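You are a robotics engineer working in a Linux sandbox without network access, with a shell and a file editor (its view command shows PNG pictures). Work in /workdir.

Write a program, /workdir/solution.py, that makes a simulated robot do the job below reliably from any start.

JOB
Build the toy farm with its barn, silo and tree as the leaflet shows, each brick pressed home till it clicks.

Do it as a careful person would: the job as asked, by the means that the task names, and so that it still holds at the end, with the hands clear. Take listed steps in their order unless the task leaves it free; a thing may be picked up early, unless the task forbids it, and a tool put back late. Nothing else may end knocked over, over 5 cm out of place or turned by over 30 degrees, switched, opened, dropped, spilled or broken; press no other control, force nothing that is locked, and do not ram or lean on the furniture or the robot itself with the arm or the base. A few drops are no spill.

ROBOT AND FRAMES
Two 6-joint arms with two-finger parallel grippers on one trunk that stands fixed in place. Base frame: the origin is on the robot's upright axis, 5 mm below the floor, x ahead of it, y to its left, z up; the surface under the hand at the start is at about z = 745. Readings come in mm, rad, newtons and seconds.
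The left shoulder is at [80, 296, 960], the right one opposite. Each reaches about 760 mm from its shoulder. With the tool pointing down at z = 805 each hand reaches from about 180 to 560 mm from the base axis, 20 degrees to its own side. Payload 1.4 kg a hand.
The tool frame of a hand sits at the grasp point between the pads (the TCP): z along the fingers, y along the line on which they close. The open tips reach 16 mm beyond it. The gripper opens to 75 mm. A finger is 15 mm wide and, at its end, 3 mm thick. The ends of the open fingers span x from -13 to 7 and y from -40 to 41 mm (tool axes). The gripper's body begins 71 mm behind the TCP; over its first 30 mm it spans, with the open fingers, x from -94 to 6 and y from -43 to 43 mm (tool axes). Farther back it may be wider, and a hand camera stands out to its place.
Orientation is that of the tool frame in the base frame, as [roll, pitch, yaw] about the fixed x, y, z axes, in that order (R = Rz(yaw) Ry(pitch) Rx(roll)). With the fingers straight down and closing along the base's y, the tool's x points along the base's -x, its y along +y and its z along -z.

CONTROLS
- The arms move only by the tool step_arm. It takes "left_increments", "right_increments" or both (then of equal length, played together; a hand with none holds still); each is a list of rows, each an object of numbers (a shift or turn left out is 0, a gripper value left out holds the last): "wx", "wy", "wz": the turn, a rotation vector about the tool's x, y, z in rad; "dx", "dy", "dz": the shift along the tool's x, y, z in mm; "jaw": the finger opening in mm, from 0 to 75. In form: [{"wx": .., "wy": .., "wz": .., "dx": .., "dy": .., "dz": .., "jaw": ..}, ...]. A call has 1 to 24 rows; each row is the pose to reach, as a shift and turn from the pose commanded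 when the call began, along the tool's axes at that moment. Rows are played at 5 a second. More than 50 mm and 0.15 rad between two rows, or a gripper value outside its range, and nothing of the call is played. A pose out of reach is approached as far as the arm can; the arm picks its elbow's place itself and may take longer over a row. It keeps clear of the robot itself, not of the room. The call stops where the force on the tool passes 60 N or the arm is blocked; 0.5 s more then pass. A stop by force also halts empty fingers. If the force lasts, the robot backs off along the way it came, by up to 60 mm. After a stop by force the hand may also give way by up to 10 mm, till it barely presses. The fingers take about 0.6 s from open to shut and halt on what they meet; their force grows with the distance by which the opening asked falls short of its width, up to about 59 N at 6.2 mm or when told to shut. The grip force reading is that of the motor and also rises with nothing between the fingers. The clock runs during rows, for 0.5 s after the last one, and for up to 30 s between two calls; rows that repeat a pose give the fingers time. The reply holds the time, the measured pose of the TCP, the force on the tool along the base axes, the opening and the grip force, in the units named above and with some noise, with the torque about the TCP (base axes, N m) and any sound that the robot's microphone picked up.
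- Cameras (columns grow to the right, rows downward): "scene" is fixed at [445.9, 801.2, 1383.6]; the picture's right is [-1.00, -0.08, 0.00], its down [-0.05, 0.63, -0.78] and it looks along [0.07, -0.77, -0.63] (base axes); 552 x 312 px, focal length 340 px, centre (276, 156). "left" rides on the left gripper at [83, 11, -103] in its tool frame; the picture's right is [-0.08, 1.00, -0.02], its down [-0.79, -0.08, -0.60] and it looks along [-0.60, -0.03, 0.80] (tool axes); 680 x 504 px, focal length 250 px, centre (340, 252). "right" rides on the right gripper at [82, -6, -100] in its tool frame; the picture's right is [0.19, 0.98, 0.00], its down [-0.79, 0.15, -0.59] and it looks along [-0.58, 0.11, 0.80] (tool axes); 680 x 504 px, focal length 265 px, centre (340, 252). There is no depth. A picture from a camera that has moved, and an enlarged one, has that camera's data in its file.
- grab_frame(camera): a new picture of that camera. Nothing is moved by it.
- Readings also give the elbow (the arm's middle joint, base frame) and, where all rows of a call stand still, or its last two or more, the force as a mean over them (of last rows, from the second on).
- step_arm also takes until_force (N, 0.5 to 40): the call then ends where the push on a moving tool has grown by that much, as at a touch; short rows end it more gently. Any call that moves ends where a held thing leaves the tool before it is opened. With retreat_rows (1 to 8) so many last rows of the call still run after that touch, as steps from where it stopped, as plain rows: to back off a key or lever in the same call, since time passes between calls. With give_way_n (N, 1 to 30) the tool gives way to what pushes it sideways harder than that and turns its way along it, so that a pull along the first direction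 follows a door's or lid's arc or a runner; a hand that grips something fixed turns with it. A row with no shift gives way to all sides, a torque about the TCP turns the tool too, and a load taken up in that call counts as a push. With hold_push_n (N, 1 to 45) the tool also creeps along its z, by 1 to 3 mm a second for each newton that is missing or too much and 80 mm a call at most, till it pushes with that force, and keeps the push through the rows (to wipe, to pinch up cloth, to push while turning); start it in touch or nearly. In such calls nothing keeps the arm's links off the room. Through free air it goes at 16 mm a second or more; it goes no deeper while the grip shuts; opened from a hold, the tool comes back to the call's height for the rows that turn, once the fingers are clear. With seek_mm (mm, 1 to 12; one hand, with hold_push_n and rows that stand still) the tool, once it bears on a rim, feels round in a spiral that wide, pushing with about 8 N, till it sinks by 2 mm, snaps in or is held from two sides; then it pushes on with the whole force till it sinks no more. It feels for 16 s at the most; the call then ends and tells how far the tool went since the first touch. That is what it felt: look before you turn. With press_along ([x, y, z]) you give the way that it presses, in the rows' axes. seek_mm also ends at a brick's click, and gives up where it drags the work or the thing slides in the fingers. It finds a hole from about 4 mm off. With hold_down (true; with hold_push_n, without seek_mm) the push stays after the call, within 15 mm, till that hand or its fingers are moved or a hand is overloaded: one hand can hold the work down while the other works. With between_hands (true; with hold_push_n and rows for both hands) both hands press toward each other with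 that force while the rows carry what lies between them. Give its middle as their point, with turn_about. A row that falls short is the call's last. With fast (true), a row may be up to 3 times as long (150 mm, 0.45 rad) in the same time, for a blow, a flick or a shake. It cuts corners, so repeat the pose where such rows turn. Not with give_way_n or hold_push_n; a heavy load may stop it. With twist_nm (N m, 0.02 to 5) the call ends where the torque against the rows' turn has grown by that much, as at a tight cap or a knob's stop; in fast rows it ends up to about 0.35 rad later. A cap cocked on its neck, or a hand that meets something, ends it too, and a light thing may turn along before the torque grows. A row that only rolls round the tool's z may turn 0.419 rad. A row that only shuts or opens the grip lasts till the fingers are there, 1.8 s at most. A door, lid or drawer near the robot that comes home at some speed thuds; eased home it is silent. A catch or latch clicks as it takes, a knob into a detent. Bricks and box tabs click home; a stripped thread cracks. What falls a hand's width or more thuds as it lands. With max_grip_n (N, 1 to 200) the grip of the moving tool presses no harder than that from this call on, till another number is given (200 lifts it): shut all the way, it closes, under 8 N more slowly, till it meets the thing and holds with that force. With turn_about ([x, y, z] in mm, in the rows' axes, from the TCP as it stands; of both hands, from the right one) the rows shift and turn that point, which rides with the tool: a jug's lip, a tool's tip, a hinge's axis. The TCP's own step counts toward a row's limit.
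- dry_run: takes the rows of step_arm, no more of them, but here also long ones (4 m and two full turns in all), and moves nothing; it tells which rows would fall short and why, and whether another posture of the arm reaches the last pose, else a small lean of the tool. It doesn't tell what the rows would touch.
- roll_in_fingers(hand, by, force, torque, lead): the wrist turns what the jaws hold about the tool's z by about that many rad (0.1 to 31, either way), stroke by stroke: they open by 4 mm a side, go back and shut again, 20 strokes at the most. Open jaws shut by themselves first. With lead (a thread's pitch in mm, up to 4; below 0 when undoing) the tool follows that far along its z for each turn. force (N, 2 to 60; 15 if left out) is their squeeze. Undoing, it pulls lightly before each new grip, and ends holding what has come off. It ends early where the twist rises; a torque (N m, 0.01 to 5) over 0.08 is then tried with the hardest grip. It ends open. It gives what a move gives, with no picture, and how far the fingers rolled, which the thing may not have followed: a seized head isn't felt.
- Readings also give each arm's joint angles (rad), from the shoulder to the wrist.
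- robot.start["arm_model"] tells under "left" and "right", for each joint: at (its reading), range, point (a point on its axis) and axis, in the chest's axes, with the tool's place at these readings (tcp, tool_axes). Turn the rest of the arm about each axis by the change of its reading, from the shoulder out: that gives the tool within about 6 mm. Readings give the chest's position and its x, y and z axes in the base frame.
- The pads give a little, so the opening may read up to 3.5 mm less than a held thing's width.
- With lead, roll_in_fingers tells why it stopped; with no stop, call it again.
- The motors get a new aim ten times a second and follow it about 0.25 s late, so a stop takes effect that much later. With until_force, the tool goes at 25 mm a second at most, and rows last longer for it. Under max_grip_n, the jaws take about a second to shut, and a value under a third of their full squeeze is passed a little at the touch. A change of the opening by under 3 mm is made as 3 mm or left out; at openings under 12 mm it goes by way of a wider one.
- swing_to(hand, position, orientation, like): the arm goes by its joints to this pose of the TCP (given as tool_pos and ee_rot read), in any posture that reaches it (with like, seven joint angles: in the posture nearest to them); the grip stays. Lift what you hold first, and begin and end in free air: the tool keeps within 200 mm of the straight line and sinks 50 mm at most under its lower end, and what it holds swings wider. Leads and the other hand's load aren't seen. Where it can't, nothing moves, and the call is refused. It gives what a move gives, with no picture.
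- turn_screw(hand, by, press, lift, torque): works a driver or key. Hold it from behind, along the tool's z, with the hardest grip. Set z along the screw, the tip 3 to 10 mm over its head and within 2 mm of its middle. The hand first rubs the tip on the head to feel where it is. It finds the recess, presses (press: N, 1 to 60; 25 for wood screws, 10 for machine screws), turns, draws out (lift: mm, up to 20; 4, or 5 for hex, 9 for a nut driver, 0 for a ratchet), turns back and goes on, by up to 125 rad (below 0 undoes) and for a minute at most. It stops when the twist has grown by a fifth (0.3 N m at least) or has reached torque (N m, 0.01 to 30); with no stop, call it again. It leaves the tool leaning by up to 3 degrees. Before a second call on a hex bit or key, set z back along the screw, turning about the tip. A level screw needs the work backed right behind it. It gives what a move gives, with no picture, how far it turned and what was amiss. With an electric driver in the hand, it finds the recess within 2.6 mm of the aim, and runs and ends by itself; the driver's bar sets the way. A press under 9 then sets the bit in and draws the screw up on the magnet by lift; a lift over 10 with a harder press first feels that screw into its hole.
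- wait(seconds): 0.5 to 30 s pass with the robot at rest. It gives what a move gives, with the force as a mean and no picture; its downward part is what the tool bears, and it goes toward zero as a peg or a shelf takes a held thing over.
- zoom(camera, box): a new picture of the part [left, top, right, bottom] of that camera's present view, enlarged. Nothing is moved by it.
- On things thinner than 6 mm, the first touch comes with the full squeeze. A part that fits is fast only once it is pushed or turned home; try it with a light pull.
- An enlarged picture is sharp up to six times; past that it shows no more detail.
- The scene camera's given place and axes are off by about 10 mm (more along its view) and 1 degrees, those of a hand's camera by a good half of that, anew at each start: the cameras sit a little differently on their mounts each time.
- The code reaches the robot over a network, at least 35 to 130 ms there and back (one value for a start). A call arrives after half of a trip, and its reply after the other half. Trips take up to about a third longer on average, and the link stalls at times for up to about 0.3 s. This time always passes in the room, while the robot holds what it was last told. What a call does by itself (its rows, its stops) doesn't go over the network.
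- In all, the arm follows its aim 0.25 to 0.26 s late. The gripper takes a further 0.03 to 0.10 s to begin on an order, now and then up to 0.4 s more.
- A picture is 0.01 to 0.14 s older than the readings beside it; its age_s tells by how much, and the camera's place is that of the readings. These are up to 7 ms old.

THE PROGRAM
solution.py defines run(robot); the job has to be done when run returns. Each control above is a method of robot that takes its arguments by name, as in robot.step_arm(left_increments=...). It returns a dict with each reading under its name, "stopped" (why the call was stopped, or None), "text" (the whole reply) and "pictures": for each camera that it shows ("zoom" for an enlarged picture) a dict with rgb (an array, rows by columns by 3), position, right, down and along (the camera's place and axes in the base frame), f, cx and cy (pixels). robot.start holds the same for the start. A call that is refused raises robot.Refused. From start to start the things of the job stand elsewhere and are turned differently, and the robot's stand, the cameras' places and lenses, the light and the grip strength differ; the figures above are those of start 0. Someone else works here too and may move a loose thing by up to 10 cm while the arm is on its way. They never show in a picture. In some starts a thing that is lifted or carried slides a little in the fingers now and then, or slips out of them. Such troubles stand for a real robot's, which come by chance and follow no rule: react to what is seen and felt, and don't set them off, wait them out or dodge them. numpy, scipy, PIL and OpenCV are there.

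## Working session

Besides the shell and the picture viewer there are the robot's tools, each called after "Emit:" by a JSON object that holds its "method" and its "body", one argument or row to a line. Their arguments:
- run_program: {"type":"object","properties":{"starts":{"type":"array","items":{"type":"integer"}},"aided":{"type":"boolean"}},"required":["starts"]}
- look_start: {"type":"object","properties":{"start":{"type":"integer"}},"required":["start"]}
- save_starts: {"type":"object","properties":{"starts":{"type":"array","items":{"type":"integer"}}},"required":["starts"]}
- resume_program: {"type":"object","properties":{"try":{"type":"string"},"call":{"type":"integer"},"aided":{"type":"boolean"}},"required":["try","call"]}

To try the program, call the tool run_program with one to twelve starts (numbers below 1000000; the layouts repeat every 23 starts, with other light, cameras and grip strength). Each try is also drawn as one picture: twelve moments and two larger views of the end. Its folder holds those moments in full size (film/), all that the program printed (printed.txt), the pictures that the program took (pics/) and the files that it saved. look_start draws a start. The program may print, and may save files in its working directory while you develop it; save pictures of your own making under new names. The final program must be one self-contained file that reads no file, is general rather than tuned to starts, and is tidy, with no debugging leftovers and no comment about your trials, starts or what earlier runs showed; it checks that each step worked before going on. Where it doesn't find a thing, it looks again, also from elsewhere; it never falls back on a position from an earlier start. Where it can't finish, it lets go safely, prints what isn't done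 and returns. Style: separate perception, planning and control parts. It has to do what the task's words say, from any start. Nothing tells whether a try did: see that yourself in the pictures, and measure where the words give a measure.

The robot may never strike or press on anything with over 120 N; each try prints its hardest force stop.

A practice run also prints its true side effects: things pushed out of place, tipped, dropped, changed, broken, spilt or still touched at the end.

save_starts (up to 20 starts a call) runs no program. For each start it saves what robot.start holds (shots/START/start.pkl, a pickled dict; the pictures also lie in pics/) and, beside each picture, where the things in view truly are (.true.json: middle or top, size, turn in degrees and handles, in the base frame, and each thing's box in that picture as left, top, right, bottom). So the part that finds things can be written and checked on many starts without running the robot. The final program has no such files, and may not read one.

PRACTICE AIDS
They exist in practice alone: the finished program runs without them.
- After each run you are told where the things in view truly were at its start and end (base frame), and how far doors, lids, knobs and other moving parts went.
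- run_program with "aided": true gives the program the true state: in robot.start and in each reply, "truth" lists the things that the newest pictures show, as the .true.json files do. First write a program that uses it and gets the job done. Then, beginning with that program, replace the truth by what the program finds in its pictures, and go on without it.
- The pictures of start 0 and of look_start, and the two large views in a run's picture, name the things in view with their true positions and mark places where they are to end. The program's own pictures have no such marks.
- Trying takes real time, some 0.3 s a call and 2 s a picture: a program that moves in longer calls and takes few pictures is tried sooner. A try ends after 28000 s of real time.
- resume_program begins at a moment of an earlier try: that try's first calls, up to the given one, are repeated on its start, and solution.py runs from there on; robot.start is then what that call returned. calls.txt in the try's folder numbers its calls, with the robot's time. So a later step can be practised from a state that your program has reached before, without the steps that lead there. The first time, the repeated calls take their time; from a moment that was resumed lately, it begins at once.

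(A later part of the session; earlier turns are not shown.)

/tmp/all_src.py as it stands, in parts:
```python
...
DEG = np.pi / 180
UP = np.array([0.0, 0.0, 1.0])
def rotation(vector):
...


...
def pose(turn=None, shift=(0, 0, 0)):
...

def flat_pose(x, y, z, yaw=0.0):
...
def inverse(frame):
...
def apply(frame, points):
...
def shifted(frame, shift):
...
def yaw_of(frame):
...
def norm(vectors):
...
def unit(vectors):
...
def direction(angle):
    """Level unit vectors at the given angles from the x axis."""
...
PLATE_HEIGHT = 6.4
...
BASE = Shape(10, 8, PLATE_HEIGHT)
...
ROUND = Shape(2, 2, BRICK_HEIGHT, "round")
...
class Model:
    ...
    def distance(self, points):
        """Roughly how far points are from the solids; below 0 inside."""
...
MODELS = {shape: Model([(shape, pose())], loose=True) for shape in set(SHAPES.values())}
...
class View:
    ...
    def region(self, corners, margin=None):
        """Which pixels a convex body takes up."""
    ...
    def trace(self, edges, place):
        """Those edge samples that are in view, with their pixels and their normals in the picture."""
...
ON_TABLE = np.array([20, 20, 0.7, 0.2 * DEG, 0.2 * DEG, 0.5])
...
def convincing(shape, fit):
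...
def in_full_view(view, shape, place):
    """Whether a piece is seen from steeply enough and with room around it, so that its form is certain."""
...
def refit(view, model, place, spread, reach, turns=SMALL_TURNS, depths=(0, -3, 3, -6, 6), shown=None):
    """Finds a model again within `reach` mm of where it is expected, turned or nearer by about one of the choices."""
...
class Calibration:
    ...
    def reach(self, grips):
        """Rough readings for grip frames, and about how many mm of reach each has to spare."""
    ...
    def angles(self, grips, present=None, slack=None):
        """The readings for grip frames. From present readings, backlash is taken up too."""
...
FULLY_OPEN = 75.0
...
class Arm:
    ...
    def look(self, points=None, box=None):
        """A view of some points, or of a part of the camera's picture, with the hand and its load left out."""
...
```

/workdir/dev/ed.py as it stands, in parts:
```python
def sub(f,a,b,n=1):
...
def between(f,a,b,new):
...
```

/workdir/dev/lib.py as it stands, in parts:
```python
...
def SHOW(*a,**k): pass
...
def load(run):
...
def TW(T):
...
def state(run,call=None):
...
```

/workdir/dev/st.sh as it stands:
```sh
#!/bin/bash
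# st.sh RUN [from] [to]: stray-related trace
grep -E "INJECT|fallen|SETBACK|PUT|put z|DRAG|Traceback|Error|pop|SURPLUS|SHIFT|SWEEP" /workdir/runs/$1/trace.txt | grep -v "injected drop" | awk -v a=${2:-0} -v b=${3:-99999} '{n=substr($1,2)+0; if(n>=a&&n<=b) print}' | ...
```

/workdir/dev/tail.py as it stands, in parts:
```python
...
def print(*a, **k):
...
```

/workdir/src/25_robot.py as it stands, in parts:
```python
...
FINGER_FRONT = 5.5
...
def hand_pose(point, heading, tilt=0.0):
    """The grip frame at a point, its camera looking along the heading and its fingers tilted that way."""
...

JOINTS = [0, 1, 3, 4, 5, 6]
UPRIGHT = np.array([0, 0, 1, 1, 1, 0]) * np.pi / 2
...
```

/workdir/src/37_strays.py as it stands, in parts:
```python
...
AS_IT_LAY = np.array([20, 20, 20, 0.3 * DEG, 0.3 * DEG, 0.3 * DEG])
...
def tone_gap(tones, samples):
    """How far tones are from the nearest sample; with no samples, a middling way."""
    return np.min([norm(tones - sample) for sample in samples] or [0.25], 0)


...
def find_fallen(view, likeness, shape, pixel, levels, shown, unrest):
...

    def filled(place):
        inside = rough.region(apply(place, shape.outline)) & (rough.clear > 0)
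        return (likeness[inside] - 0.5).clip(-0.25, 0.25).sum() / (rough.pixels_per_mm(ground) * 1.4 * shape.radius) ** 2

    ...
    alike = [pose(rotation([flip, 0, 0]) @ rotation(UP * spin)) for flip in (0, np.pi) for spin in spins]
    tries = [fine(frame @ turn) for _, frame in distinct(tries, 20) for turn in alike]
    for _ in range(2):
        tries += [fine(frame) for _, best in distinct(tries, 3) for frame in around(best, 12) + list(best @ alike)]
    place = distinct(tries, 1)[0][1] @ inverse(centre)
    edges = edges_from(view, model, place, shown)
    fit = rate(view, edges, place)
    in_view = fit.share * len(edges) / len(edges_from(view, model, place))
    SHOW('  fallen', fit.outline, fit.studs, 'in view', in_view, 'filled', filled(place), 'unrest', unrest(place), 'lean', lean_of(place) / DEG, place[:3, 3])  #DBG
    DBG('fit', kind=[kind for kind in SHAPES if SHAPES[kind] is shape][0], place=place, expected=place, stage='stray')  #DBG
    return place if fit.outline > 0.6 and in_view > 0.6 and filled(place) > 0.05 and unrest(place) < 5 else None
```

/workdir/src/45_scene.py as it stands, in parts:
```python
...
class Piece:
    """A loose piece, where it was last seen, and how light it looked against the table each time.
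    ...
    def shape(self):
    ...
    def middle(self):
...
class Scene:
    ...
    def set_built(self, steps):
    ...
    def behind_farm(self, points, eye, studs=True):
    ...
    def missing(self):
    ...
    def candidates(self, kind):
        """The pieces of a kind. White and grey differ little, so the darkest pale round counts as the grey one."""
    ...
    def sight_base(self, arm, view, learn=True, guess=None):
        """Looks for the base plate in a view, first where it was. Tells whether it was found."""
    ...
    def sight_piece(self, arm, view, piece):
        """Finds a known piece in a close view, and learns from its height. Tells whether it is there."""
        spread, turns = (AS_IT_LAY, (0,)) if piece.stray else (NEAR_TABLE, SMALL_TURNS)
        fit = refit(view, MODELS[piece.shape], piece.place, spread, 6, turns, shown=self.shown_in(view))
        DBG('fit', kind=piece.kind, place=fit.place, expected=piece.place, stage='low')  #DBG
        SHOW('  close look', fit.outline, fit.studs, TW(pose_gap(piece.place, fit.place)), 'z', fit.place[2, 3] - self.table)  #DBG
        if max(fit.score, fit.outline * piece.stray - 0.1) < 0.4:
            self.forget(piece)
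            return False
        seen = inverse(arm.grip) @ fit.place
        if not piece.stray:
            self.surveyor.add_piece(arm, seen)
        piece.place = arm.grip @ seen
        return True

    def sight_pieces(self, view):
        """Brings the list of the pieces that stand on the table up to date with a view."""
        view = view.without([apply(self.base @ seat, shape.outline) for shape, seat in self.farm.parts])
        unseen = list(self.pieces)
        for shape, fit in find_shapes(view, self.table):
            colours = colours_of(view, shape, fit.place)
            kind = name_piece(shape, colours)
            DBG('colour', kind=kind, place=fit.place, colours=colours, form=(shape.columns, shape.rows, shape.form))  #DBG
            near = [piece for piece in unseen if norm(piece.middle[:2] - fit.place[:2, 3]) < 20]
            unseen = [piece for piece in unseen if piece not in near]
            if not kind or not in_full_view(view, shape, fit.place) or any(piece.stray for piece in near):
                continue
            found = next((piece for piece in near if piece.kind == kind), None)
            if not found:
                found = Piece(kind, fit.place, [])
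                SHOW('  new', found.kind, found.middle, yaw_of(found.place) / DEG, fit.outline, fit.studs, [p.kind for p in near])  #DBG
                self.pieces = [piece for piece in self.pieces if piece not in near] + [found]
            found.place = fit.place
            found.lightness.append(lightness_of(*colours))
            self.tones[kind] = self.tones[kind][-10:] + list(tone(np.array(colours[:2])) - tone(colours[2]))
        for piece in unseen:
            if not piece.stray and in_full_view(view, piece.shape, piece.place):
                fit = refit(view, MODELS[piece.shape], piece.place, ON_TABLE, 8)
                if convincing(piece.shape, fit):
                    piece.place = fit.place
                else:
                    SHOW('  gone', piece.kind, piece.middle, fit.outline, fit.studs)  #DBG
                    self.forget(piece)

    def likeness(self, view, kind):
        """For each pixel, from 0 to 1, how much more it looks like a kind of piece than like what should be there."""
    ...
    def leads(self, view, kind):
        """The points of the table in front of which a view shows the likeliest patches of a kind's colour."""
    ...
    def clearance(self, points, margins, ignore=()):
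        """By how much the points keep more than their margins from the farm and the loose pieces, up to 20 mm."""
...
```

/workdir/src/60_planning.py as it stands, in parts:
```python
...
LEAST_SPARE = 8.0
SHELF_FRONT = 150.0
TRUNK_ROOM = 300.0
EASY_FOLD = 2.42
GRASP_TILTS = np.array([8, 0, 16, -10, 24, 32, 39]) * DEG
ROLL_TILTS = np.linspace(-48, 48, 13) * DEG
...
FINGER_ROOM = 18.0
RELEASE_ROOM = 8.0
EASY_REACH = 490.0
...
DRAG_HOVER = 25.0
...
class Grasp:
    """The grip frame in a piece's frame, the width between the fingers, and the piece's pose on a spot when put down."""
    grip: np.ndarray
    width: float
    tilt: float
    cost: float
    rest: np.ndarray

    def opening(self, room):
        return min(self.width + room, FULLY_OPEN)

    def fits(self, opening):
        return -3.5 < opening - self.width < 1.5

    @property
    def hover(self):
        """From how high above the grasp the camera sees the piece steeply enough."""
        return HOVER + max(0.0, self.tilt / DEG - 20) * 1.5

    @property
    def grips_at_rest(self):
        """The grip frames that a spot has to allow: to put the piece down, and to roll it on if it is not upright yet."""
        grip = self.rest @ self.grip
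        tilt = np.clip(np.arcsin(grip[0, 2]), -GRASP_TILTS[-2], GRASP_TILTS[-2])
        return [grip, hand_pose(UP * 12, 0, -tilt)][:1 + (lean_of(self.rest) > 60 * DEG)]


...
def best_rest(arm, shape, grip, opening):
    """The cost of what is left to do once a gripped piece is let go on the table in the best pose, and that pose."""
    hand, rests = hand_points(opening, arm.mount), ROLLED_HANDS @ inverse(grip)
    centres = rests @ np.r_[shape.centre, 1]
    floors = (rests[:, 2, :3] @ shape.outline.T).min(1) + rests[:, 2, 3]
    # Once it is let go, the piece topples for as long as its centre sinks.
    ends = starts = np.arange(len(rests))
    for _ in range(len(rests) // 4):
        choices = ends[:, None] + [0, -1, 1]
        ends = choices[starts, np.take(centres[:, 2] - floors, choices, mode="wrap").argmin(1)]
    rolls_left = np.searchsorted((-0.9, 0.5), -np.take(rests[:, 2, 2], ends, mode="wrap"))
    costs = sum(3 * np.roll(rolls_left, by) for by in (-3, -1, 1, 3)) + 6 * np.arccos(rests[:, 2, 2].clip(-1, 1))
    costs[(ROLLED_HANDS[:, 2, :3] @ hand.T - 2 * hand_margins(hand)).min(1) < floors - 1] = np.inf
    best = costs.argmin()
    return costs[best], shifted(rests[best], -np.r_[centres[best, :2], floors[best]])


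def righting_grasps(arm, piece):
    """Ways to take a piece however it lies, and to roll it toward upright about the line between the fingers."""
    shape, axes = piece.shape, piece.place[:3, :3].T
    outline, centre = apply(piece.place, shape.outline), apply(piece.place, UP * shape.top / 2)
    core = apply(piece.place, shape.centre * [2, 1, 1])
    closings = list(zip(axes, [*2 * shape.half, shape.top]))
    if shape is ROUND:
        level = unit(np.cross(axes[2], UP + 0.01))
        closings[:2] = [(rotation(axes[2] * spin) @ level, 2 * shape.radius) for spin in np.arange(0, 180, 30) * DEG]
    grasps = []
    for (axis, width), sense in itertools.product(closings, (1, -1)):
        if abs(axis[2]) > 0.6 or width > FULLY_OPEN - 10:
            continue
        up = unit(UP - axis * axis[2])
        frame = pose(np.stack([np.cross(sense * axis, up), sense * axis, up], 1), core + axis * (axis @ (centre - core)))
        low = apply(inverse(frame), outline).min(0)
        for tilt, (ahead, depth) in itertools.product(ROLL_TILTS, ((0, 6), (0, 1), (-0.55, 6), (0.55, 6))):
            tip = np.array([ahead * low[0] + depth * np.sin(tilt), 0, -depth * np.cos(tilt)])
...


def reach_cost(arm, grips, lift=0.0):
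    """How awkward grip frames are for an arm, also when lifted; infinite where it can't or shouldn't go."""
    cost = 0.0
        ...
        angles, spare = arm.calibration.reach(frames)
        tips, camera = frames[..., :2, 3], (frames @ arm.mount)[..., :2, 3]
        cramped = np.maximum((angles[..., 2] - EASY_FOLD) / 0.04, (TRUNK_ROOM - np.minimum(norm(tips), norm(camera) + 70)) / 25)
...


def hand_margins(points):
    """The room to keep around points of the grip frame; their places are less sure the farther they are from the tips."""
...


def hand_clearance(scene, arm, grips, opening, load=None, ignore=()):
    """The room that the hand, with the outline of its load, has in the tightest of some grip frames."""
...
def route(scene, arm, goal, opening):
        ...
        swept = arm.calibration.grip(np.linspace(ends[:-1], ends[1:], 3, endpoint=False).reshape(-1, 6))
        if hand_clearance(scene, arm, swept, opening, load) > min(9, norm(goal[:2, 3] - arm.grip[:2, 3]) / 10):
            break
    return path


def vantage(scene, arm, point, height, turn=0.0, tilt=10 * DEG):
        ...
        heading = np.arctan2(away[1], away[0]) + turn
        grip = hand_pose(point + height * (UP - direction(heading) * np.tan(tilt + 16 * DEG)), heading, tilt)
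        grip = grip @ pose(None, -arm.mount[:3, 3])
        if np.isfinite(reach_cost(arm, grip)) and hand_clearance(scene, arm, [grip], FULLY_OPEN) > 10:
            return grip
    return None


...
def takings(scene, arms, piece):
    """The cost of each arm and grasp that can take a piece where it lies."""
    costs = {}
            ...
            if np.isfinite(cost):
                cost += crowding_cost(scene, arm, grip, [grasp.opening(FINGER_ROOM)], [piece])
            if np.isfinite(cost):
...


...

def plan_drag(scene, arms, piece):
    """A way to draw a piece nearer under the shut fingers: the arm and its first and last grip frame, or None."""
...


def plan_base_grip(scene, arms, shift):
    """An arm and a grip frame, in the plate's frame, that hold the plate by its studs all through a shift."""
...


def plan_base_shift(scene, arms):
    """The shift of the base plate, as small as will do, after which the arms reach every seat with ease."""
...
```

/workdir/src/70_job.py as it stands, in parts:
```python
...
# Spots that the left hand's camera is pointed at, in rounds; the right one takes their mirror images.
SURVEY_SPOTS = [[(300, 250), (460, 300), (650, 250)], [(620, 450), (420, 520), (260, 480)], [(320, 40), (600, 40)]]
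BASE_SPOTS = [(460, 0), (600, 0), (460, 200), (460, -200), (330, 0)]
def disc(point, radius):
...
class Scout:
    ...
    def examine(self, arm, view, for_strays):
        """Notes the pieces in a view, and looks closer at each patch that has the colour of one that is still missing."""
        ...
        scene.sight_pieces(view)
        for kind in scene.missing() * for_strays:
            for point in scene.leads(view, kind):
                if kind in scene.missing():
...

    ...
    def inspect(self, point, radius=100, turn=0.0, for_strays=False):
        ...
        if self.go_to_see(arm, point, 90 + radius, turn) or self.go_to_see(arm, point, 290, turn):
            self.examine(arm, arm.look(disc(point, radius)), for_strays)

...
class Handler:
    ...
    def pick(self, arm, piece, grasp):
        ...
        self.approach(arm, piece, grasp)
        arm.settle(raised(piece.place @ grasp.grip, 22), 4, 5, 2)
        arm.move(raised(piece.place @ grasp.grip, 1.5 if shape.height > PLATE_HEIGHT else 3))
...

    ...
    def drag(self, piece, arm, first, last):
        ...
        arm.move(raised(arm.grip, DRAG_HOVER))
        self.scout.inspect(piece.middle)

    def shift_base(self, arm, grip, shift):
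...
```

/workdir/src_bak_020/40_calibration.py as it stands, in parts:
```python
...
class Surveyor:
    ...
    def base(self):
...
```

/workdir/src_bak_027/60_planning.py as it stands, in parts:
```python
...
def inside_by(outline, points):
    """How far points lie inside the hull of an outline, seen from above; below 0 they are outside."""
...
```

```bash
cd /workdir && cp -r src src_bak_029 && cat > /tmp/e.py <<'EOF'
import sys; sys.path.insert(0,'dev')
from ed import *
sub('src/25_robot.py','''JOINTS = [0, 1''','''# The arms stand on a shelf. The robot keeps balls around a hand's body, fingers and camera off it.
SHELF_CORNER = np.array([140, 412, 854])
FOOT_RADIUS = 39.0
HAND_BALLS, BALL_RADII = np.array([[-44, -15, -109, 1], [-9, 40, -35, 1], [-7, -40, -35, 1]]), [80, 43, 41, 36]


def body_room(grips, mount, foot):
    """How far the hand keeps from the robot's shelf and from the feet of the arms."""
    balls = np.abs(np.vstack([HAND_BALLS, mount[:, 3] - [0, 0, 29, 0]]) @ grips[..., :3, :].swapaxes(-1, -2))
    room = np.minimum(norm((balls - SHELF_CORNER).clip(0)), norm(balls[..., :2] - np.abs(foot[:2])) - FOOT_RADIUS)
    return (room - BALL_RADII).min(-1)


JOINTS = [0, 1''')
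f='src/60_planning.py'
sub(f,'''SHELF_FRONT = 150.0
TRUNK_ROOM = 300.0
EASY_FOLD = 2.42
''','')
between(f,'''        tips, camera = frames''','''def hand_margins''','''        room = body_room(frames, arm.mount, arm.linkage.foot)
        strain = (20 / spare.clip(1)) ** 2 + (40 / room.clip(1)) ** 2
        cost = np.maximum(cost, np.where(np.minimum(spare, room) < LEAST_SPARE, np.inf, strain))
    across = -np.sign(arm.linkage.foot[1]) * angles[..., 0]
    return cost + 0.15 * angles[..., 5] ** 2 + ((across - EASY_SWING).clip(0) / 0.1) ** 2


''')
sub(f,'GRASP_TILTS =','EASY_SWING = 0.95\nGRASP_TILTS =')
sub(f,'''        if np.isfinite(reach_cost(arm, grip)) and hand_clearance(scene, arm, [grip], FULLY_OPEN) > 10:
            return grip''','''        if camera[0] > SHELF_CORNER[0] + 10 and np.isfinite(reach_cost(arm, grip)):
            if hand_clearance(scene, arm, [grip], FULLY_OPEN) > 10:
                return grip''')
sub(f,'''        grip = hand_pose(point + height * (UP - direction(heading) * np.tan(tilt + 16 * DEG)), heading, tilt)
        grip = grip @ pose(None, -arm.mount[:3, 3])
''','''        camera = point + height * (UP - direction(heading) * np.tan(tilt + 16 * DEG))
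        grip = hand_pose(camera, heading, tilt) @ pose(None, -arm.mount[:3, 3])
''')
sub(f,'''        if hand_clearance(scene, arm, swept, opening, load) > min(9, norm(goal[:2, 3] - arm.grip[:2, 3]) / 10):
''','''        room = min(hand_clearance(scene, arm, swept, opening, load), body_room(swept, arm.mount, arm.linkage.foot).min())
        if room > min(9, norm(goal[:2, 3] - arm.grip[:2, 3]) / 10):
''')
between(f,'def plan_drag(','def plan_base_grip(','''def wanted_drag(scene, arm, piece):
    """The way that frees a piece from the buildings or the robot's shelf, or that brings it within easy reach."""
    local = apply(inverse(scene.base), piece.middle)
    ways = direction(np.arange(24) * np.pi / 12)
    if scene.buildings and scene.buildings.distance(local[None])[0] < piece.shape.radius + 25:
        room = sum(scene.buildings.distance(local + ways * length) for length in (15, 30, 60))
        return 60 * scene.base[:3, :3] @ ways[room.argmax()]
    if piece.middle[0] < SHELF_CORNER[0] + 100 and abs(piece.middle[1]) < SHELF_CORNER[1] + 60:
        return 80 * ways[0]
    away = (piece.middle - arm.linkage.foot) * [1, 1, 0]
    return -unit(away) * np.clip(norm(away) - EASY_REACH, 40, 200)


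def plan_drag(scene, arms, piece):
    """A way to draw a piece along under the shut fingers: the arm and its first and last grip frame, or None."""
    plans, outline = [], apply(piece.place, piece.shape.outline)
    for arm in arms:
        way = wanted_drag(scene, arm, piece)
        bearing = np.arctan2(-way[1], -way[0])
        tip = outline[outline[:, 2] > outline[:, 2].max() - 2].mean(0) - 4 * unit(way)
        for tilt, roll in itertools.product(np.arange(5, 66, 5) * DEG, np.array([-130, -100, -70, 0, 70, 100, 130]) * DEG):
            first = hand_pose(tip + 2 * UP, bearing, tilt) @ flat_pose(0, 0, 0, roll)
            cost = reach_cost(arm, first, DRAG_HOVER) + 3 * abs(tilt - 20 * DEG) + 8 * np.cos(roll) ** 4
            if np.isfinite(cost):
                plans += [(cost + abs(swerve) * 3 + (1 - share) * 8, arm, first, rotation(UP * swerve) @ way * share)
                          for swerve in np.arange(-60, 61, 15) * DEG for share in (1, 0.7, 0.4)]
    ignore = [piece, BASE] if piece.stray else [piece]
    for _, arm, first, shift in sorted(plans, key=lambda plan: plan[0]):
        shifts = np.linspace(0, shift, int(norm(shift) / 10) + 2)
        trail, grips = (apply(piece.place, piece.shape.skin) + shifts[2:, None]).reshape(-1, 3), shifted(first, shifts)
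        if inside_by(scene.ground, piece.middle + shift) > 0 and scene.clearance(trail, np.full(len(trail), 6), ignore) > 0:
            if np.isfinite(reach_cost(arm, grips[-1])) and hand_clearance(scene, arm, grips, 0, ignore=[piece]) > 0:
                return arm, first, grips[-1]
    return None


''')
# tighter and shallower grasps for strays
sub(f,'''    rest: np.ndarray

    def opening(self, room):
        return min(self.width + room, FULLY_OPEN)
''','''    rest: np.ndarray
    room: float = FINGER_ROOM

    def opening(self, room=None):
        return min(self.width + (room or self.room), FULLY_OPEN)
''')
between(f,'''        for tilt, (ahead, depth) in itertools''','''def reach_cost''','''        holds = [(0, 6), (0, 1), (0, -2.5)] if shape.height > PLATE_HEIGHT else [(0, 6), (-0.6, 6), (0.6, 6)]
        for tilt, (ahead, depth) in itertools.product(ROLL_TILTS, holds[:1] if shape is ROUND and abs(axes[2, 2]) < 0.7 else holds):
            tip = np.array([ahead * low[0] + max(depth, 1) * np.sin(tilt), 0, -depth * np.cos(tilt)])
            tip[2] = max(tip[2], low[2] + 1.8 + FINGER_FRONT * abs(np.sin(tilt)))
            grip = inverse(piece.place) @ frame @ hand_pose(tip, 0, tilt)
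            cost, rest = best_rest(arm, shape, grip, width + FINGER_ROOM)
            cost += 2 * tilt ** 2 + 6 * abs(axis[2]) + abs(ahead) + (6 - depth) ** 2 / 16
            grasps += [Grasp(grip, width, tilt, cost, rest), Grasp(grip, width, tilt, cost + 6, rest, TIGHT_ROOM)]
    return [grasp for grasp in grasps if np.isfinite(grasp.cost)]


''')
sub(f,'''6 * np.arccos(rests[:, 2, 2].clip(-1, 1))
''','''6 * np.arccos(rests[:, 2, 2].clip(-1, 1))
    costs += 0.03 * np.abs(ends - starts)
''')
for g in (f,'src/70_job.py'):
    s=open(g).read().replace('RELEASE_ROOM','TIGHT_ROOM').replace('opening(FINGER_ROOM)','opening()'); open(g,'w').write(s)
f='src/70_job.py'
sub(f,'(420, 520), (260, 480)]','(420, 520), (260, 480), (200, 330)]')
sub(f,'grasp.grip, 22), 4, 5, 2)','grasp.grip, 22), grasp.room / 4.5, 5, 3)')
sub(f,'''        for kind in scene.missing() * for_strays:
            for point in scene.leads(view, kind):''','''        for kind in filter(scene.tones.get, scene.missing() * for_strays):
            for point in scene.leads(view, kind):''')
sub(f,'''        self.scout.inspect(piece.middle)
        if piece not in''','''        self.scout.inspect(piece.middle, turn=0.7 * piece.stray)
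        if piece not in''')
f='src/37_strays.py'
sub(f,'''    """How far tones are from the nearest sample; with no samples, a middling way."""
    return np.min([norm(tones - sample) for sample in samples] or [0.25], 0)''','''    return np.min([norm(tones - sample) for sample in samples], 0)''')
sub(f,'''    def filled(place):
        inside = rough.region(apply(place, shape.outline)) & (rough.clear > 0)
        return (likeness[inside] - 0.5).clip''','''    def inside(place):
        return likeness[rough.region(apply(place, shape.outline)) & (rough.clear > 0)]

    def filled(place):
        return (inside(place) - 0.5).clip''')
sub(f,"""'filled', filled(place),""","""'filled', np.mean(inside(place) > 0.5),""")
sub(f,"""in_view > 0.6 and filled(place) > 0.05""","""in_view > 0.6 and np.mean(inside(place) > 0.5) > 0.7""")
f='src/45_scene.py'
between(f,'''        for piece in unseen:
            if not piece.stray and in_full''','''                    SHOW('  gone\'''','''        for piece in unseen:
            if in_full_view(view, piece.shape, piece.place):
                fit = refit(view, MODELS[piece.shape], piece.place, AS_IT_LAY if piece.stray else ON_TABLE, 8)
                if convincing(piece.shape, fit) or fit.outline > (0.6 if piece.stray else 0.8):
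                    piece.place = fit.place
                else:
''')
EOF
python /tmp/e.py && python dev/build.py exp/slip.py && cd dev && cat > r3.py <<'EOF'
from lib import *
for run,c,kind in [('029_start121',1660,'green brick'),('029_start120',365,None),('029_start122',783,None),('029_start123',835,None)]:
    b=state(run,c); s=b.scene
    if kind: p=s.candidates(kind)[0]
    else:
        e=[e for e in load(run) if e['tag']=='fit' and e['stage']=='stray' and e['call']<=c][-1]
        p=Piece(e['kind'],e['place'],[0],stray=True); s.pieces.append(p)
    for a in b.arms: a.load=None
    t=time.time(); tk=takings(s,b.arms,p); print(run,p.kind,TW(inverse(s.base)@p.place),len(tk),f'{time.time()-t:.1f}s')
    for (a,g),cst in sorted(tk.items(),key=lambda kv:kv[1]+kv[0][1].cost)[:4]: print('   ',a.side,round(cst,1),round(g.cost,1),round(g.tilt/DEG),g.room,g.grip[:3,3],body_room(p.place@g.grip,a.mount,a.linkage.foot))
    t=time.time(); d=plan_drag(s,b.arms,p); print('   drag',d and (d[0].side,d[1][:3,2],d[1][:3,0],d[2][:3,3]-d[1][:3,3],body_room(d[1],d[0].mount,d[0].linkage.foot)),f'{time.time()-t:.1f}s')
EOF
python r3.py
```

```text
2784 lines
029_start121 green brick [-295.4  -179.91    0.84    0.22    0.42   53.68] 0 0.0s
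   drag ('left', array([-0.71, -0.  , -0.71]), array([-0.45,  0.77,  0.45]), array([80.,  0.,  0.]), np.float64(15.255698701220211)) 0.1s
029_start120 white plate [ 44.94  -0.11   8.03   0.32  -0.21 -94.84] 0 0.6s
   drag ('right', array([ 0.31,  0.14, -0.94]), array([ 0.08, -0.99, -0.12]), array([-54.94, -24.11,  -0.47]), np.float64(191.0660469296149)) 0.1s
029_start122 blue round [-38.78 -36.31   8.98   7.08  -7.75 -35.95] 66 2.3s
    left 2.1 2.8 -24 18.0 [-0.5  -0.04  8.73] 132.89480365537884
    left 1.8 3.3 40 18.0 [-0.05  0.52  8.75] 95.93406295629427
    left 2.2 3.3 -32 18.0 [-0.61 -0.05  8.81] 130.9521319677218
    left 1.9 3.6 48 18.0 [-0.06  0.63  8.83] 89.37712265665948
   drag ('left', array([ 0.34,  0.06, -0.94]), array([-0.48,  0.87, -0.12]), array([-59.08, -10.46,   0.02]), np.float64(167.84968970164658)) 0.1s
029_start123 blue round [  30.72   20.79    9.23  -13.44   -6.38 -110.12] 4 1.7s
    left 802.4 2.9 8 18.0 [-0.08  0.23  8.63] 247.5280197099708
    left 801.8 5.8 8 18.0 [ 0.04 -0.11 12.08] 248.12282143564659
    left 802.8 8.9 8 8.0 [-0.08  0.23  8.63] 247.5280197099708
    left 802.0 11.8 8 8.0 [ 0.04 -0.11 12.08] 248.12282143564659
   drag None 3.9s
```

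```bash
cd /workdir && cat > /tmp/e.py <<'EOF'
import sys; sys.path.insert(0,'dev')
from ed import *
f='src/60_planning.py'
sub(f,'''    across = -np.sign(arm.linkage.foot[1]) * angles[..., 0]
''','')
sub(f,'((across - EASY_SWING)','((angles[..., 0] - EASY_SWING)')
sub('src/45_scene.py','''        spread, turns = (AS_IT_LAY''','''        if piece.stray and self.behind_farm(apply(piece.place, piece.shape.skin), view.eye).mean() > 0.7:
            return True
        spread, turns = (AS_IT_LAY''')
sub('src/70_job.py','''            self.examine(arm, arm.look(disc(point, radius)), for_strays)''','''            view = arm.look(disc(point, radius))
            if norm(point[:2] - self.scene.base[:2, 3]) < radius:
                self.scene.sight_base(arm, view)
            self.examine(arm, view, for_strays)''')
EOF
python /tmp/e.py && python dev/build.py exp/slip.py && cd dev && python - <<'EOF'
from lib import *
b=state('029_start121',200)
for a in b.arms: print(a.side,a.linkage.senses,a.calibration.reach(hand_pose([300,0,760],0))[0])
# base shift plans with the new reach cost
for d in sorted(glob.glob('/workdir/runs/02[579]_*')):
    run=d.split('/')[-1]
    tr=open(d+'/trace.txt').read(); m=re.search(r'\[(\d+) \d+s\] base shift (.*)',tr)
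    try:
        fs=sorted(int(f.split('_')[-1][:-4]) for f in glob.glob(d+'/state_*.pkl')); c=[f for f in fs if f>int(m[1])][0]
        b=state(run,c); b0=state(run,int(m[1]))
    except Exception as e: print(run,e); continue
    s=b.scene; s.base=b0.scene.base; s.set_built([])
    print(run,s.base[:2,3].round(),round(yaw_of(s.base)/DEG),m[2][:16],'now',plan_base_shift(s,b.arms))
EOF
(python r2.py 'range(0,107,2)' > /tmp/r2a.txt 2>&1 & python r2.py 'range(1,107,2)' > /tmp/r2b.txt 2>&1; wait); sort -n /tmp/r2a.txt /tmp/r2b.txt | awk '{for(i=1;i<=NF;i++) if($i=="filled" && $(i+1)<0.9) print}' | sed 's/in view//; s/unrest//; s/  */ /g'
```

```text
2788 lines
left [-1.  1.  1.  1.  1.  1.] [0.82 0.75 1.62 0.7  1.62 0.71]
right [ 1.  1.  1.  1. -1. -1.] [0.81 0.75 1.63 0.81 1.54 0.78]
025_start100 [424.  70.] -61 [0 0 0] worst 0. now [0 0 0]
025_start101 [521.  88.] -160 [-60  48   0] wo now [-60  48   0]
025_start102 [471.  86.] -174 [-36  24   0] wo now [-36  24   0]
025_start103 [445.  61.] -160 [0 0 0] worst 0. now [0 0 0]
025_start104 [392.  -1.] -162 [0 0 0] worst 0. now [0 0 0]
025_start105 [518.  16.] -5 [-96  12   0] wo now [-96  12   0]
025_start106 [406. -32.] -159 [0 0 0] worst 0. now [0 0 0]
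025_start107 [533.  54.] -6 [-120   12    0] now [-120   12    0]
025_start108 [ 508. -136.] -102 [-48   0   0] wo now [-48   0   0]
025_start109 [543. 103.] -72 [-84  48   0] wo now [-84  36   0]
025_start110 [411. 129.] -164 [0 0 0] worst 0. now [0 0 0]
025_start111 [420. 108.] -94 [0 0 0] worst 0. now [0 0 0]
027_start100 [423.  70.] -61 [0 0 0] worst 0. now [0 0 0]
027_start103 [444.  62.] -160 [0 0 0] worst 0. now [0 0 0]
027_start104 [391.  -1.] -162 [0 0 0] worst 0. now [0 0 0]
027_start109 [542. 102.] -73 [-84  48   0] wo now [-84  48   0]
027_start111 [417. 106.] -94 [0 0 0] worst 0. now [0 0 0]
027_start53 [489.  81.] -80 [-36  48   0] wo now [-36  48   0]
027_start59 [518.  15.] -5 [-96  12   0] wo now [-96  12   0]
027_start63 [542. 102.] -73 [-84  48   0] wo now [-84  36   0]
029_start120 [477. -15.] -157 [-12 -84   0] wo now [-12 -84   0]
029_start121 [429. 115.] -79 [0 0 0] worst 0. now [0 0 0]
029_start122 [488.  81.] -80 [-36  48   0] wo now [-36  48   0]
029_start123 [424.  70.] -61 [0 0 0] worst 0. now [0 0 0]
15 113 green brick leads 2 | 1 fallen 0.81 1.07 1.00 filled 0.88 0.46 lean 0.24 FOUND 3s
17 113 white plate leads [11] | 1 fallen 0.71 0.92 0.92 filled 0.81 0.29 lean 0.52 FOUND [-15. -6. -1.] 12s
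32 114 green beam leads 1 | 1 fallen 0.65 0.55 0.17 filled 0.79 0.49 lean 175.18 5s
43 115 blue round leads [12] | 1 fallen 0.91 0.97 1.00 filled 0.89 0.59 lean 89.78 FOUND [ 0. 0. -2.] 9s
51 116 brown round leads 1 | 1 fallen 0.81 0.44 0.33 filled 0.89 0.38 lean 155.85 8s
62 117 brown round leads 2 | 2 fallen 0.45 0.65 1.00 filled 0.77 2.28 lean 147.20 8s
67 117 white round leads 2 | 2 fallen 0.82 1.10 0.91 filled 0.87 1.96 lean 9.56 FOUND 7s
75 117 blue round leads 1 | 1 fallen 0.39 0.80 0.49 filled 0.78 0.31 lean 168.64 6s
79 118 brown round leads 0 | 1 fallen 0.59 0.63 0.54 filled 0.44 1.46 lean 171.57 7s
87 118 blue round leads [1] | 1 fallen 0.87 0.85 0.92 filled 0.84 1.59 lean 13.62 FOUND [ 0. 0. -2.] 8s
```

```bash
cd /workdir && sed -i 's/np.mean(inside(place) > 0.5) > 0.7 and/np.mean(inside(place) > 0.5) > 0.75 and/' src/37_strays.py && python dev/build.py exp/slip.py
```

```text
2788 lines
```

Emit:
{"method": "run_program", "body": {
  "starts": [120,121,122,123]
}}

```text
start 120: the program ran to its end; ended at 1441 s after 734 calls; force stops 0; side effects: none; picture: runs/031_start120/film.png
truly, at the start (base frame, mm): beige base plate middle [475.0, -15.0, 755.0], turned -157.0 degrees; red two-by-three brick middle [582.0, 280.0, 761.0], turned -117.0 degrees; red two-by-three brick middle [619.0, -82.0, 761.0], turned 163.0 degrees; yellow two-by-two brick middle [434.0, -356.0, 761.0], turned -68.0 degrees; red two-by-three brick middle [530.0, -498.0, 761.0], turned 136.0 degrees; red two-by-three brick middle [515.0, 140.0, 761.0], turned -142.0 degrees; white three-by-six building plate middle [723.0, 291.0, 755.0], turned -91.0 degrees; red two-by-three brick middle [425.0, 407.0, 761.0], turned -120.0 degrees; grey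 two-by-three sloped brick middle [671.0, -491.0, 761.0], turned 178.0 degrees; grey two-by-three sloped brick middle [667.0, -292.0, 761.0], turned 90.0 degrees; grey two-by-three sloped brick middle [432.0, -255.0, 761.0], turned 91.0 degrees; grey two-by-three sloped brick middle [606.0, -371.0, 761.0], turned 17.0 degrees; white two-by-three building tile middle [403.0, 231.0, 753.0], turned 72.0 degrees; blue round brick middle [637.0, -160.0, 761.0], turned -173.0 degrees; white round brick middle [398.0, 141.0, 761.0], turned 179.0 degrees; blue round brick middle [489.0, -189.0, 761.0], turned 73.0 degrees
truly, at the end (base frame, mm): beige base plate middle [382.0, 272.0, 755.0], turned -136.0 degrees; red two-by-three brick middle [398.0, 254.0, 787.0], turned -46.0 degrees; red two-by-three brick middle [619.0, -82.0, 761.0], turned 163.0 degrees; yellow two-by-two brick middle [427.0, 271.0, 767.0], turned -46.0 degrees; red two-by-three brick middle [445.0, 299.0, 768.0], turned 134.0 degrees; red two-by-three brick middle [445.0, 299.0, 787.0], turned 134.0 degrees; white three-by-six building plate middle [405.0, 330.0, 765.0], turned -143.0 degrees; red two-by-three brick middle [398.0, 254.0, 767.0], turned 134.0 degrees; grey two-by-three sloped brick middle [671.0, -491.0, 761.0], turned 178.0 degrees; grey two-by-three sloped brick middle [667.0, -292.0, 761.0], turned 90.0 degrees; grey two-by-three sloped brick middle [432.0, -255.0, 761.0], turned 91.0 degrees; grey two-by-three sloped brick middle [606.0, -371.0, 761.0], turned 17.0 degrees; white two-by-three building tile middle [465.0, 394.0, 753.0], turned 31.0 degrees; blue round brick middle [637.0, -160.0, 761.0], turned -173.0 degrees; white round brick middle [477.0, -167.0, 765.0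], turned -119.0 degrees; blue round brick middle [504.0, -363.0, 761.0], turned 120.0 degrees
Giving up: there was no headway.
Not built: white plate of step 4, grey slope of step 5, red brick of step 5, grey slope of step 5, grey slope of step 6, grey slop

start 121: the program ran to its end; ended at 1637 s after 1162 calls; force stops 0; side effects: none; picture: runs/031_start121/film.png
truly, at the start (base frame, mm): beige base plate middle [427.0, 116.0, 750.0], turned -79.0 degrees; red two-by-three brick middle [477.0, 573.0, 757.0], turned -70.0 degrees; red two-by-three brick middle [320.0, 599.0, 757.0], turned -60.0 degrees; yellow two-by-two brick middle [296.0, 123.0, 757.0], turned -20.0 degrees; red two-by-three brick middle [600.0, 46.0, 757.0], turned 113.0 degrees; red two-by-three brick middle [482.0, -180.0, 757.0], turned 5.0 degrees; white three-by-six building plate middle [440.0, 330.0, 750.0], turned 49.0 degrees; red two-by-three brick middle [476.0, -267.0, 757.0], turned -22.0 degrees; grey two-by-three sloped brick middle [388.0, -196.0, 757.0], turned -105.0 degrees; grey two-by-three sloped brick middle [331.0, 293.0, 757.0], turned 23.0 degrees; grey two-by-three sloped brick middle [560.0, -233.0, 757.0], turned 130.0 degrees; grey two-by-three sloped brick middle [413.0, -99.0, 757.0], turned 67.0 degrees; white two-by-three building tile middle [332.0, 496.0, 748.0], turned -49.0 degrees; blue round brick middle [407.0, 425.0, 757.0], turned -105.0 degrees; white round brick middle [515.0, 395.0, 757.0], turned 13.0 degrees; blue round brick middle [296.0, -27.0, 757.0], turned 76.0 degrees
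truly, at the end (base frame, mm): beige base plate middle [426.0, 116.0, 750.0], turned -82.0 degrees; red two-by-three brick middle [450.0, 120.0, 763.0], turned -172.0 degrees; red two-by-three brick middle [441.0, 183.0, 763.0], turned -172.0 degrees; yellow two-by-two brick middle [453.0, 152.0, 763.0], turned -81.0 degrees; red two-by-three brick middle [450.0, 120.0, 782.0], turned -172.0 degrees; white three-by-six building plate middle [445.0, 151.0, 795.0], turned -82.0 degrees; grey two-by-three sloped brick middle [450.0, 120.0, 808.0], turned -82.0 degrees; grey two-by-three sloped brick middle [448.0, 135.0, 827.0], turned -82.0 degrees; grey two-by-three sloped brick middle [441.0, 183.0, 808.0], turned 98.0 degrees; white two-by-three building tile middle [445.0, 151.0, 838.0], turned 8.0 degrees; blue round brick middle [467.0, 57.0, 802.0], turned -172.0 degrees; white round brick middle [467.0, 57.0, 821.0], turned 9.0 degrees; blue round brick middle [467.0, 57.0, 763.0], turned 98.0 degrees; white round brick middle [467.0, 57.0, 782.0], turned -172.0 degrees; grey round brick middle [467.0, 58.0, 840.0], turned 98.0 degrees; brown round brick middle [386.0, 62.0, 763.0], turned -82.0 degrees
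Giving up: the left arm did not get there: out of reach.
Not built: green brick of step 10.

start 122: the program ran to its end; ended at 1393 s after 1010 calls; force stops 0; side effects: none; picture: runs/031_start122/film.png
truly, at the start (base frame, mm): beige base plate middle [488.0, 81.0, 751.0], turned -80.0 degrees; red two-by-three brick middle [380.0, 197.0, 758.0], turned 143.0 degrees; red two-by-three brick middle [374.0, -275.0, 758.0], turned 109.0 degrees; yellow two-by-two brick middle [335.0, 141.0, 758.0], turned -111.0 degrees; red two-by-three brick middle [329.0, 261.0, 758.0], turned -34.0 degrees; red two-by-three brick middle [387.0, 340.0, 758.0], turned 113.0 degrees; white three-by-six building plate middle [451.0, 462.0, 751.0], turned 162.0 degrees; red two-by-three brick middle [614.0, 96.0, 758.0], turned -94.0 degrees; grey two-by-three sloped brick middle [513.0, -191.0, 758.0], turned -24.0 degrees; grey two-by-three sloped brick middle [365.0, 22.0, 758.0], turned 64.0 degrees; grey two-by-three sloped brick middle [421.0, 245.0, 758.0], turned 88.0 degrees; grey two-by-three sloped brick middle [605.0, -212.0, 758.0], turned -95.0 degrees; white two-by-three building tile middle [349.0, 535.0, 749.0], turned -56.0 degrees; blue round brick middle [525.0, 259.0, 758.0], turned -10.0 degrees; white round brick middle [578.0, 185.0, 758.0], turned 139.0 degrees; blue round brick middle [467.0, 581.0, 758.0], turned 165.0 degrees
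truly, at the end (base frame, mm): beige base plate middle [448.0, 131.0, 751.0], turned -81.0 degrees; red two-by-three brick middle [472.0, 135.0, 764.0], turned 9.0 degrees; red two-by-three brick middle [462.0, 198.0, 783.0], turned -171.0 degrees; yellow two-by-two brick middle [475.0, 168.0, 764.0], turned -171.0 degrees; red two-by-three brick middle [472.0, 135.0, 783.0], turned 9.0 degrees; red two-by-three brick middle [462.0, 198.0, 764.0], turned -171.0 degrees; white three-by-six building plate middle [467.0, 166.0, 796.0], turned -81.0 degrees; red two-by-three brick middle [467.0, 166.0, 809.0], turned -171.0 degrees; grey two-by-three sloped brick middle [464.0, 182.0, 828.0], turned 99.0 degrees; grey two-by-three sloped brick middle [462.0, 198.0, 809.0], turned 99.0 degrees; grey two-by-three sloped brick middle [472.0, 135.0, 809.0], turned -81.0 degrees; grey two-by-three sloped brick middle [470.0, 151.0, 828.0], turned -81.0 degrees; white two-by-three building tile middle [467.0, 166.0, 839.0], turned -171.0 degrees; blue round brick middle [491.0, 73.0, 764.0], turned 9.0 degrees; white round brick middle [490.0, 73.0, 783.0], turned -171.0 degrees; blue round brick middle [490.0, 73.0, 802.0], turned 99.0 degrees
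The farm is built.

start 123: the program ran to its end; ended at 1614 s after 1239 calls; force stops 0; side effects: none; picture: runs/031_start123/film.png
truly, at the start (base frame, mm): beige base plate middle [422.0, 71.0, 744.0], turned -61.0 degrees; red two-by-three brick middle [323.0, -275.0, 751.0], turned -18.0 degrees; red two-by-three brick middle [481.0, -107.0, 751.0], turned 29.0 degrees; yellow two-by-two brick middle [403.0, -139.0, 751.0], turned -69.0 degrees; red two-by-three brick middle [577.0, 24.0, 751.0], turned -36.0 degrees; red two-by-three brick middle [407.0, -383.0, 751.0], turned -149.0 degrees; white three-by-six building plate middle [262.0, 391.0, 744.0], turned -128.0 degrees; red two-by-three brick middle [673.0, -193.0, 751.0], turned 83.0 degrees; grey two-by-three sloped brick middle [301.0, 156.0, 751.0], turned -90.0 degrees; grey two-by-three sloped brick middle [412.0, 381.0, 751.0], turned 151.0 degrees; grey two-by-three sloped brick middle [365.0, -71.0, 751.0], turned 27.0 degrees; grey two-by-three sloped brick middle [588.0, 108.0, 751.0], turned -121.0 degrees; white two-by-three building tile middle [407.0, 498.0, 742.0], turned -161.0 degrees; blue round brick middle [469.0, 220.0, 751.0], turned -67.0 degrees; white round brick middle [579.0, -340.0, 751.0], turned -63.0 degrees; blue round brick middle [308.0, -60.0, 751.0], turned 94.0 degrees
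truly, at the end (base frame, mm): beige base plate middle [421.0, 75.0, 744.0], turned -60.0 degrees; red two-by-three brick middle [442.0, 88.0, 757.0], turned 30.0 degrees; red two-by-three brick middle [409.0, 143.0, 757.0], turned 30.0 degrees; yellow two-by-two brick middle [432.0, 119.0, 757.0], turned -60.0 degrees; red two-by-three brick middle [442.0, 88.0, 776.0], turned -150.0 degrees; red two-by-three brick middle [409.0, 143.0, 776.0], turned 30.0 degrees; white three-by-six building plate middle [425.0, 115.0, 789.0], turned -60.0 degrees; red two-by-three brick middle [425.0, 115.0, 802.0], turned -150.0 degrees; grey two-by-three sloped brick middle [442.0, 88.0, 802.0], turned -60.0 degrees; grey two-by-three sloped brick middle [409.0, 143.0, 802.0], turned 120.0 degrees; grey two-by-three sloped brick middle [417.0, 129.0, 821.0], turned 120.0 degrees; white two-by-three building tile middle [426.0, 115.0, 832.0], turned 30.0 degrees; blue round brick middle [481.0, 37.0, 757.0], turned -60.0 degrees; blue round brick middle [481.0, 37.0, 796.0], turned 121.0 degrees; white round brick middle [481.0, 37.0, 815.0], turned -59.0 degrees; grey round brick middle [481.0, 37.0, 834.0], turned -149.0 degrees
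The farm is built.
```

```bash
cd /workdir && dev/st.sh 031_start120 350 | grep -v "put z.*True" | head -24; echo; dev/st.sh 031_start121 1000 | head -8;  grep "out of reach, appr" runs/031_start121/trace.txt | cut -c1-14,92-260 | head -3; for r in 121 122 123; do echo $r; grep SETBACK runs/031_start$r/trace.txt | grep -v inject | head -8 | cut -c1-100; grep -c INJECT runs/031_start$r/trace.txt; done
```

```text
384 DRAG white plate left [724 289 750.5] [-174 2 0. ] [ 0 -0. -0.8]
402 INJECT white plate farm 78.75 55.36
410 fallen 0.96 1.07 0.94 0.99 0.29 lean 0.08 [505 -84 759. ]
412 DRAG white plate left [505 -84 762.2] [-23 55 -0.1] [ 0 -0 -0.9]
425 SETBACK the white plate is not where it was
430 fallen 0.93 1.08 0.98 0.98 0.16 lean 0.46 [487 -32 758.4]
432 DRAG white plate left [487 -32 761.6] [-29 52 0. ] [ 0 -0 -0.9]
442 SETBACK the white plate is not where it was
447 fallen 0.97 1.09 0.97 0.98 0.48 lean 0.25 [460 10 758.5]
449 DRAG white plate left [460 10 761.7] [-35 48 -0.1] [ 0 -0 -0.9]
458 DRAG white plate left [428 54 761.7] [-25 33. 0. ] [ 0 -0 -0.9]
477 INJECT white round farm 62.11 1.22
484 fallen 0.64 0.04 1 0 0.05 lean 88.54 [331 -50 762.9]
485 fallen 0.09 0.06 0.91 0 3.02 lean 72.51 [303 -9 758.5]
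488 fallen 0.72 0.77 0.73 0 0 lean 121.82 [321 77. 773.9]
489 fallen 0.48 0.57 1 0.03 2.15 lean 87.72 [417 205 765.1]
493 fallen 0.51 0.87 0.75 0 8.88 lean 54.23 [287 4 773.2]
494 fallen 0.33 0.32 1 0.25 0.75 lean 141.03 [394 60 789.1]
496 DRAG white plate left [406 85 761.7] [-25 54 0.1] [ 0 -0 -0.9]
506 fallen 0.57 0.15 0.53 0 1.52 lean 161.77 [313 142 782. ]
507 fallen 0.34 1.09 0.83 0.31 1 lean 1.09 [368 111 746.8]
510 fallen 0.46 0.75 1 0 0.18 lean 138.65 [323 212 771.9]
511 fallen 0.56 0.01 1 0.01 1.03 lean 133.81 [401 213 771. ]
515 fallen 0.44 0.85 0.75 0 2.48 lean 138.18 [303 -4 774.4]

1021 DRAG green brick left [194 369 753.2] [80. 0. 0.] [-0 -0. -0.6]
1023 SETBACK the left arm did not get there: out of reach
1027 DRAG green brick left [194 369 753.3] [80. 0. 0.] [-0 -0. -0.6]
1029 SETBACK the left arm did not get there: out of reach
1033 DRAG green brick left [194 369 753.1] [80. 0. 0.] [-0 -0. -0.6]
1035 SETBACK the left arm did not get there: out of reach
1039 DRAG green brick left [194 369 753.2] [80. 0. 0.] [-0 -0. -0.6]
1041 SETBACK the left arm did not get there: out of reach
[1022 1377s]  w 14 (row 14: the arm would meet the robot's body; short by 1.0 mm and 0.087 rad)"]
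[1028 1389s]  w 14 (row 14: the arm would meet the robot's body; short by 2.0 mm and 0.157 rad)"]
[1034 1400s]  w 14 (row 14: the arm would meet the robot's body; short by 2.0 mm and 0.14 rad)"]
121
[445 592s] SETBACK the white plate has slipped in the fingers
[1023 1378s] SETBACK the left arm did not get there: out of reach
[1029 1390s] SETBACK the left arm did not get there: out of reach
[1035 1400s] SETBACK the left arm did not get there: out of reach
[1041 1411s] SETBACK the left arm did not get there: out of reach
[1047 1423s] SETBACK the left arm did not get there: out of reach
[1053 1434s] SETBACK the left arm did not get there: out of reach
[1059 1444s] SETBACK the left arm did not get there: out of reach
7
122
7
123
[204 266s] SETBACK the red brick is not where it was
7
```

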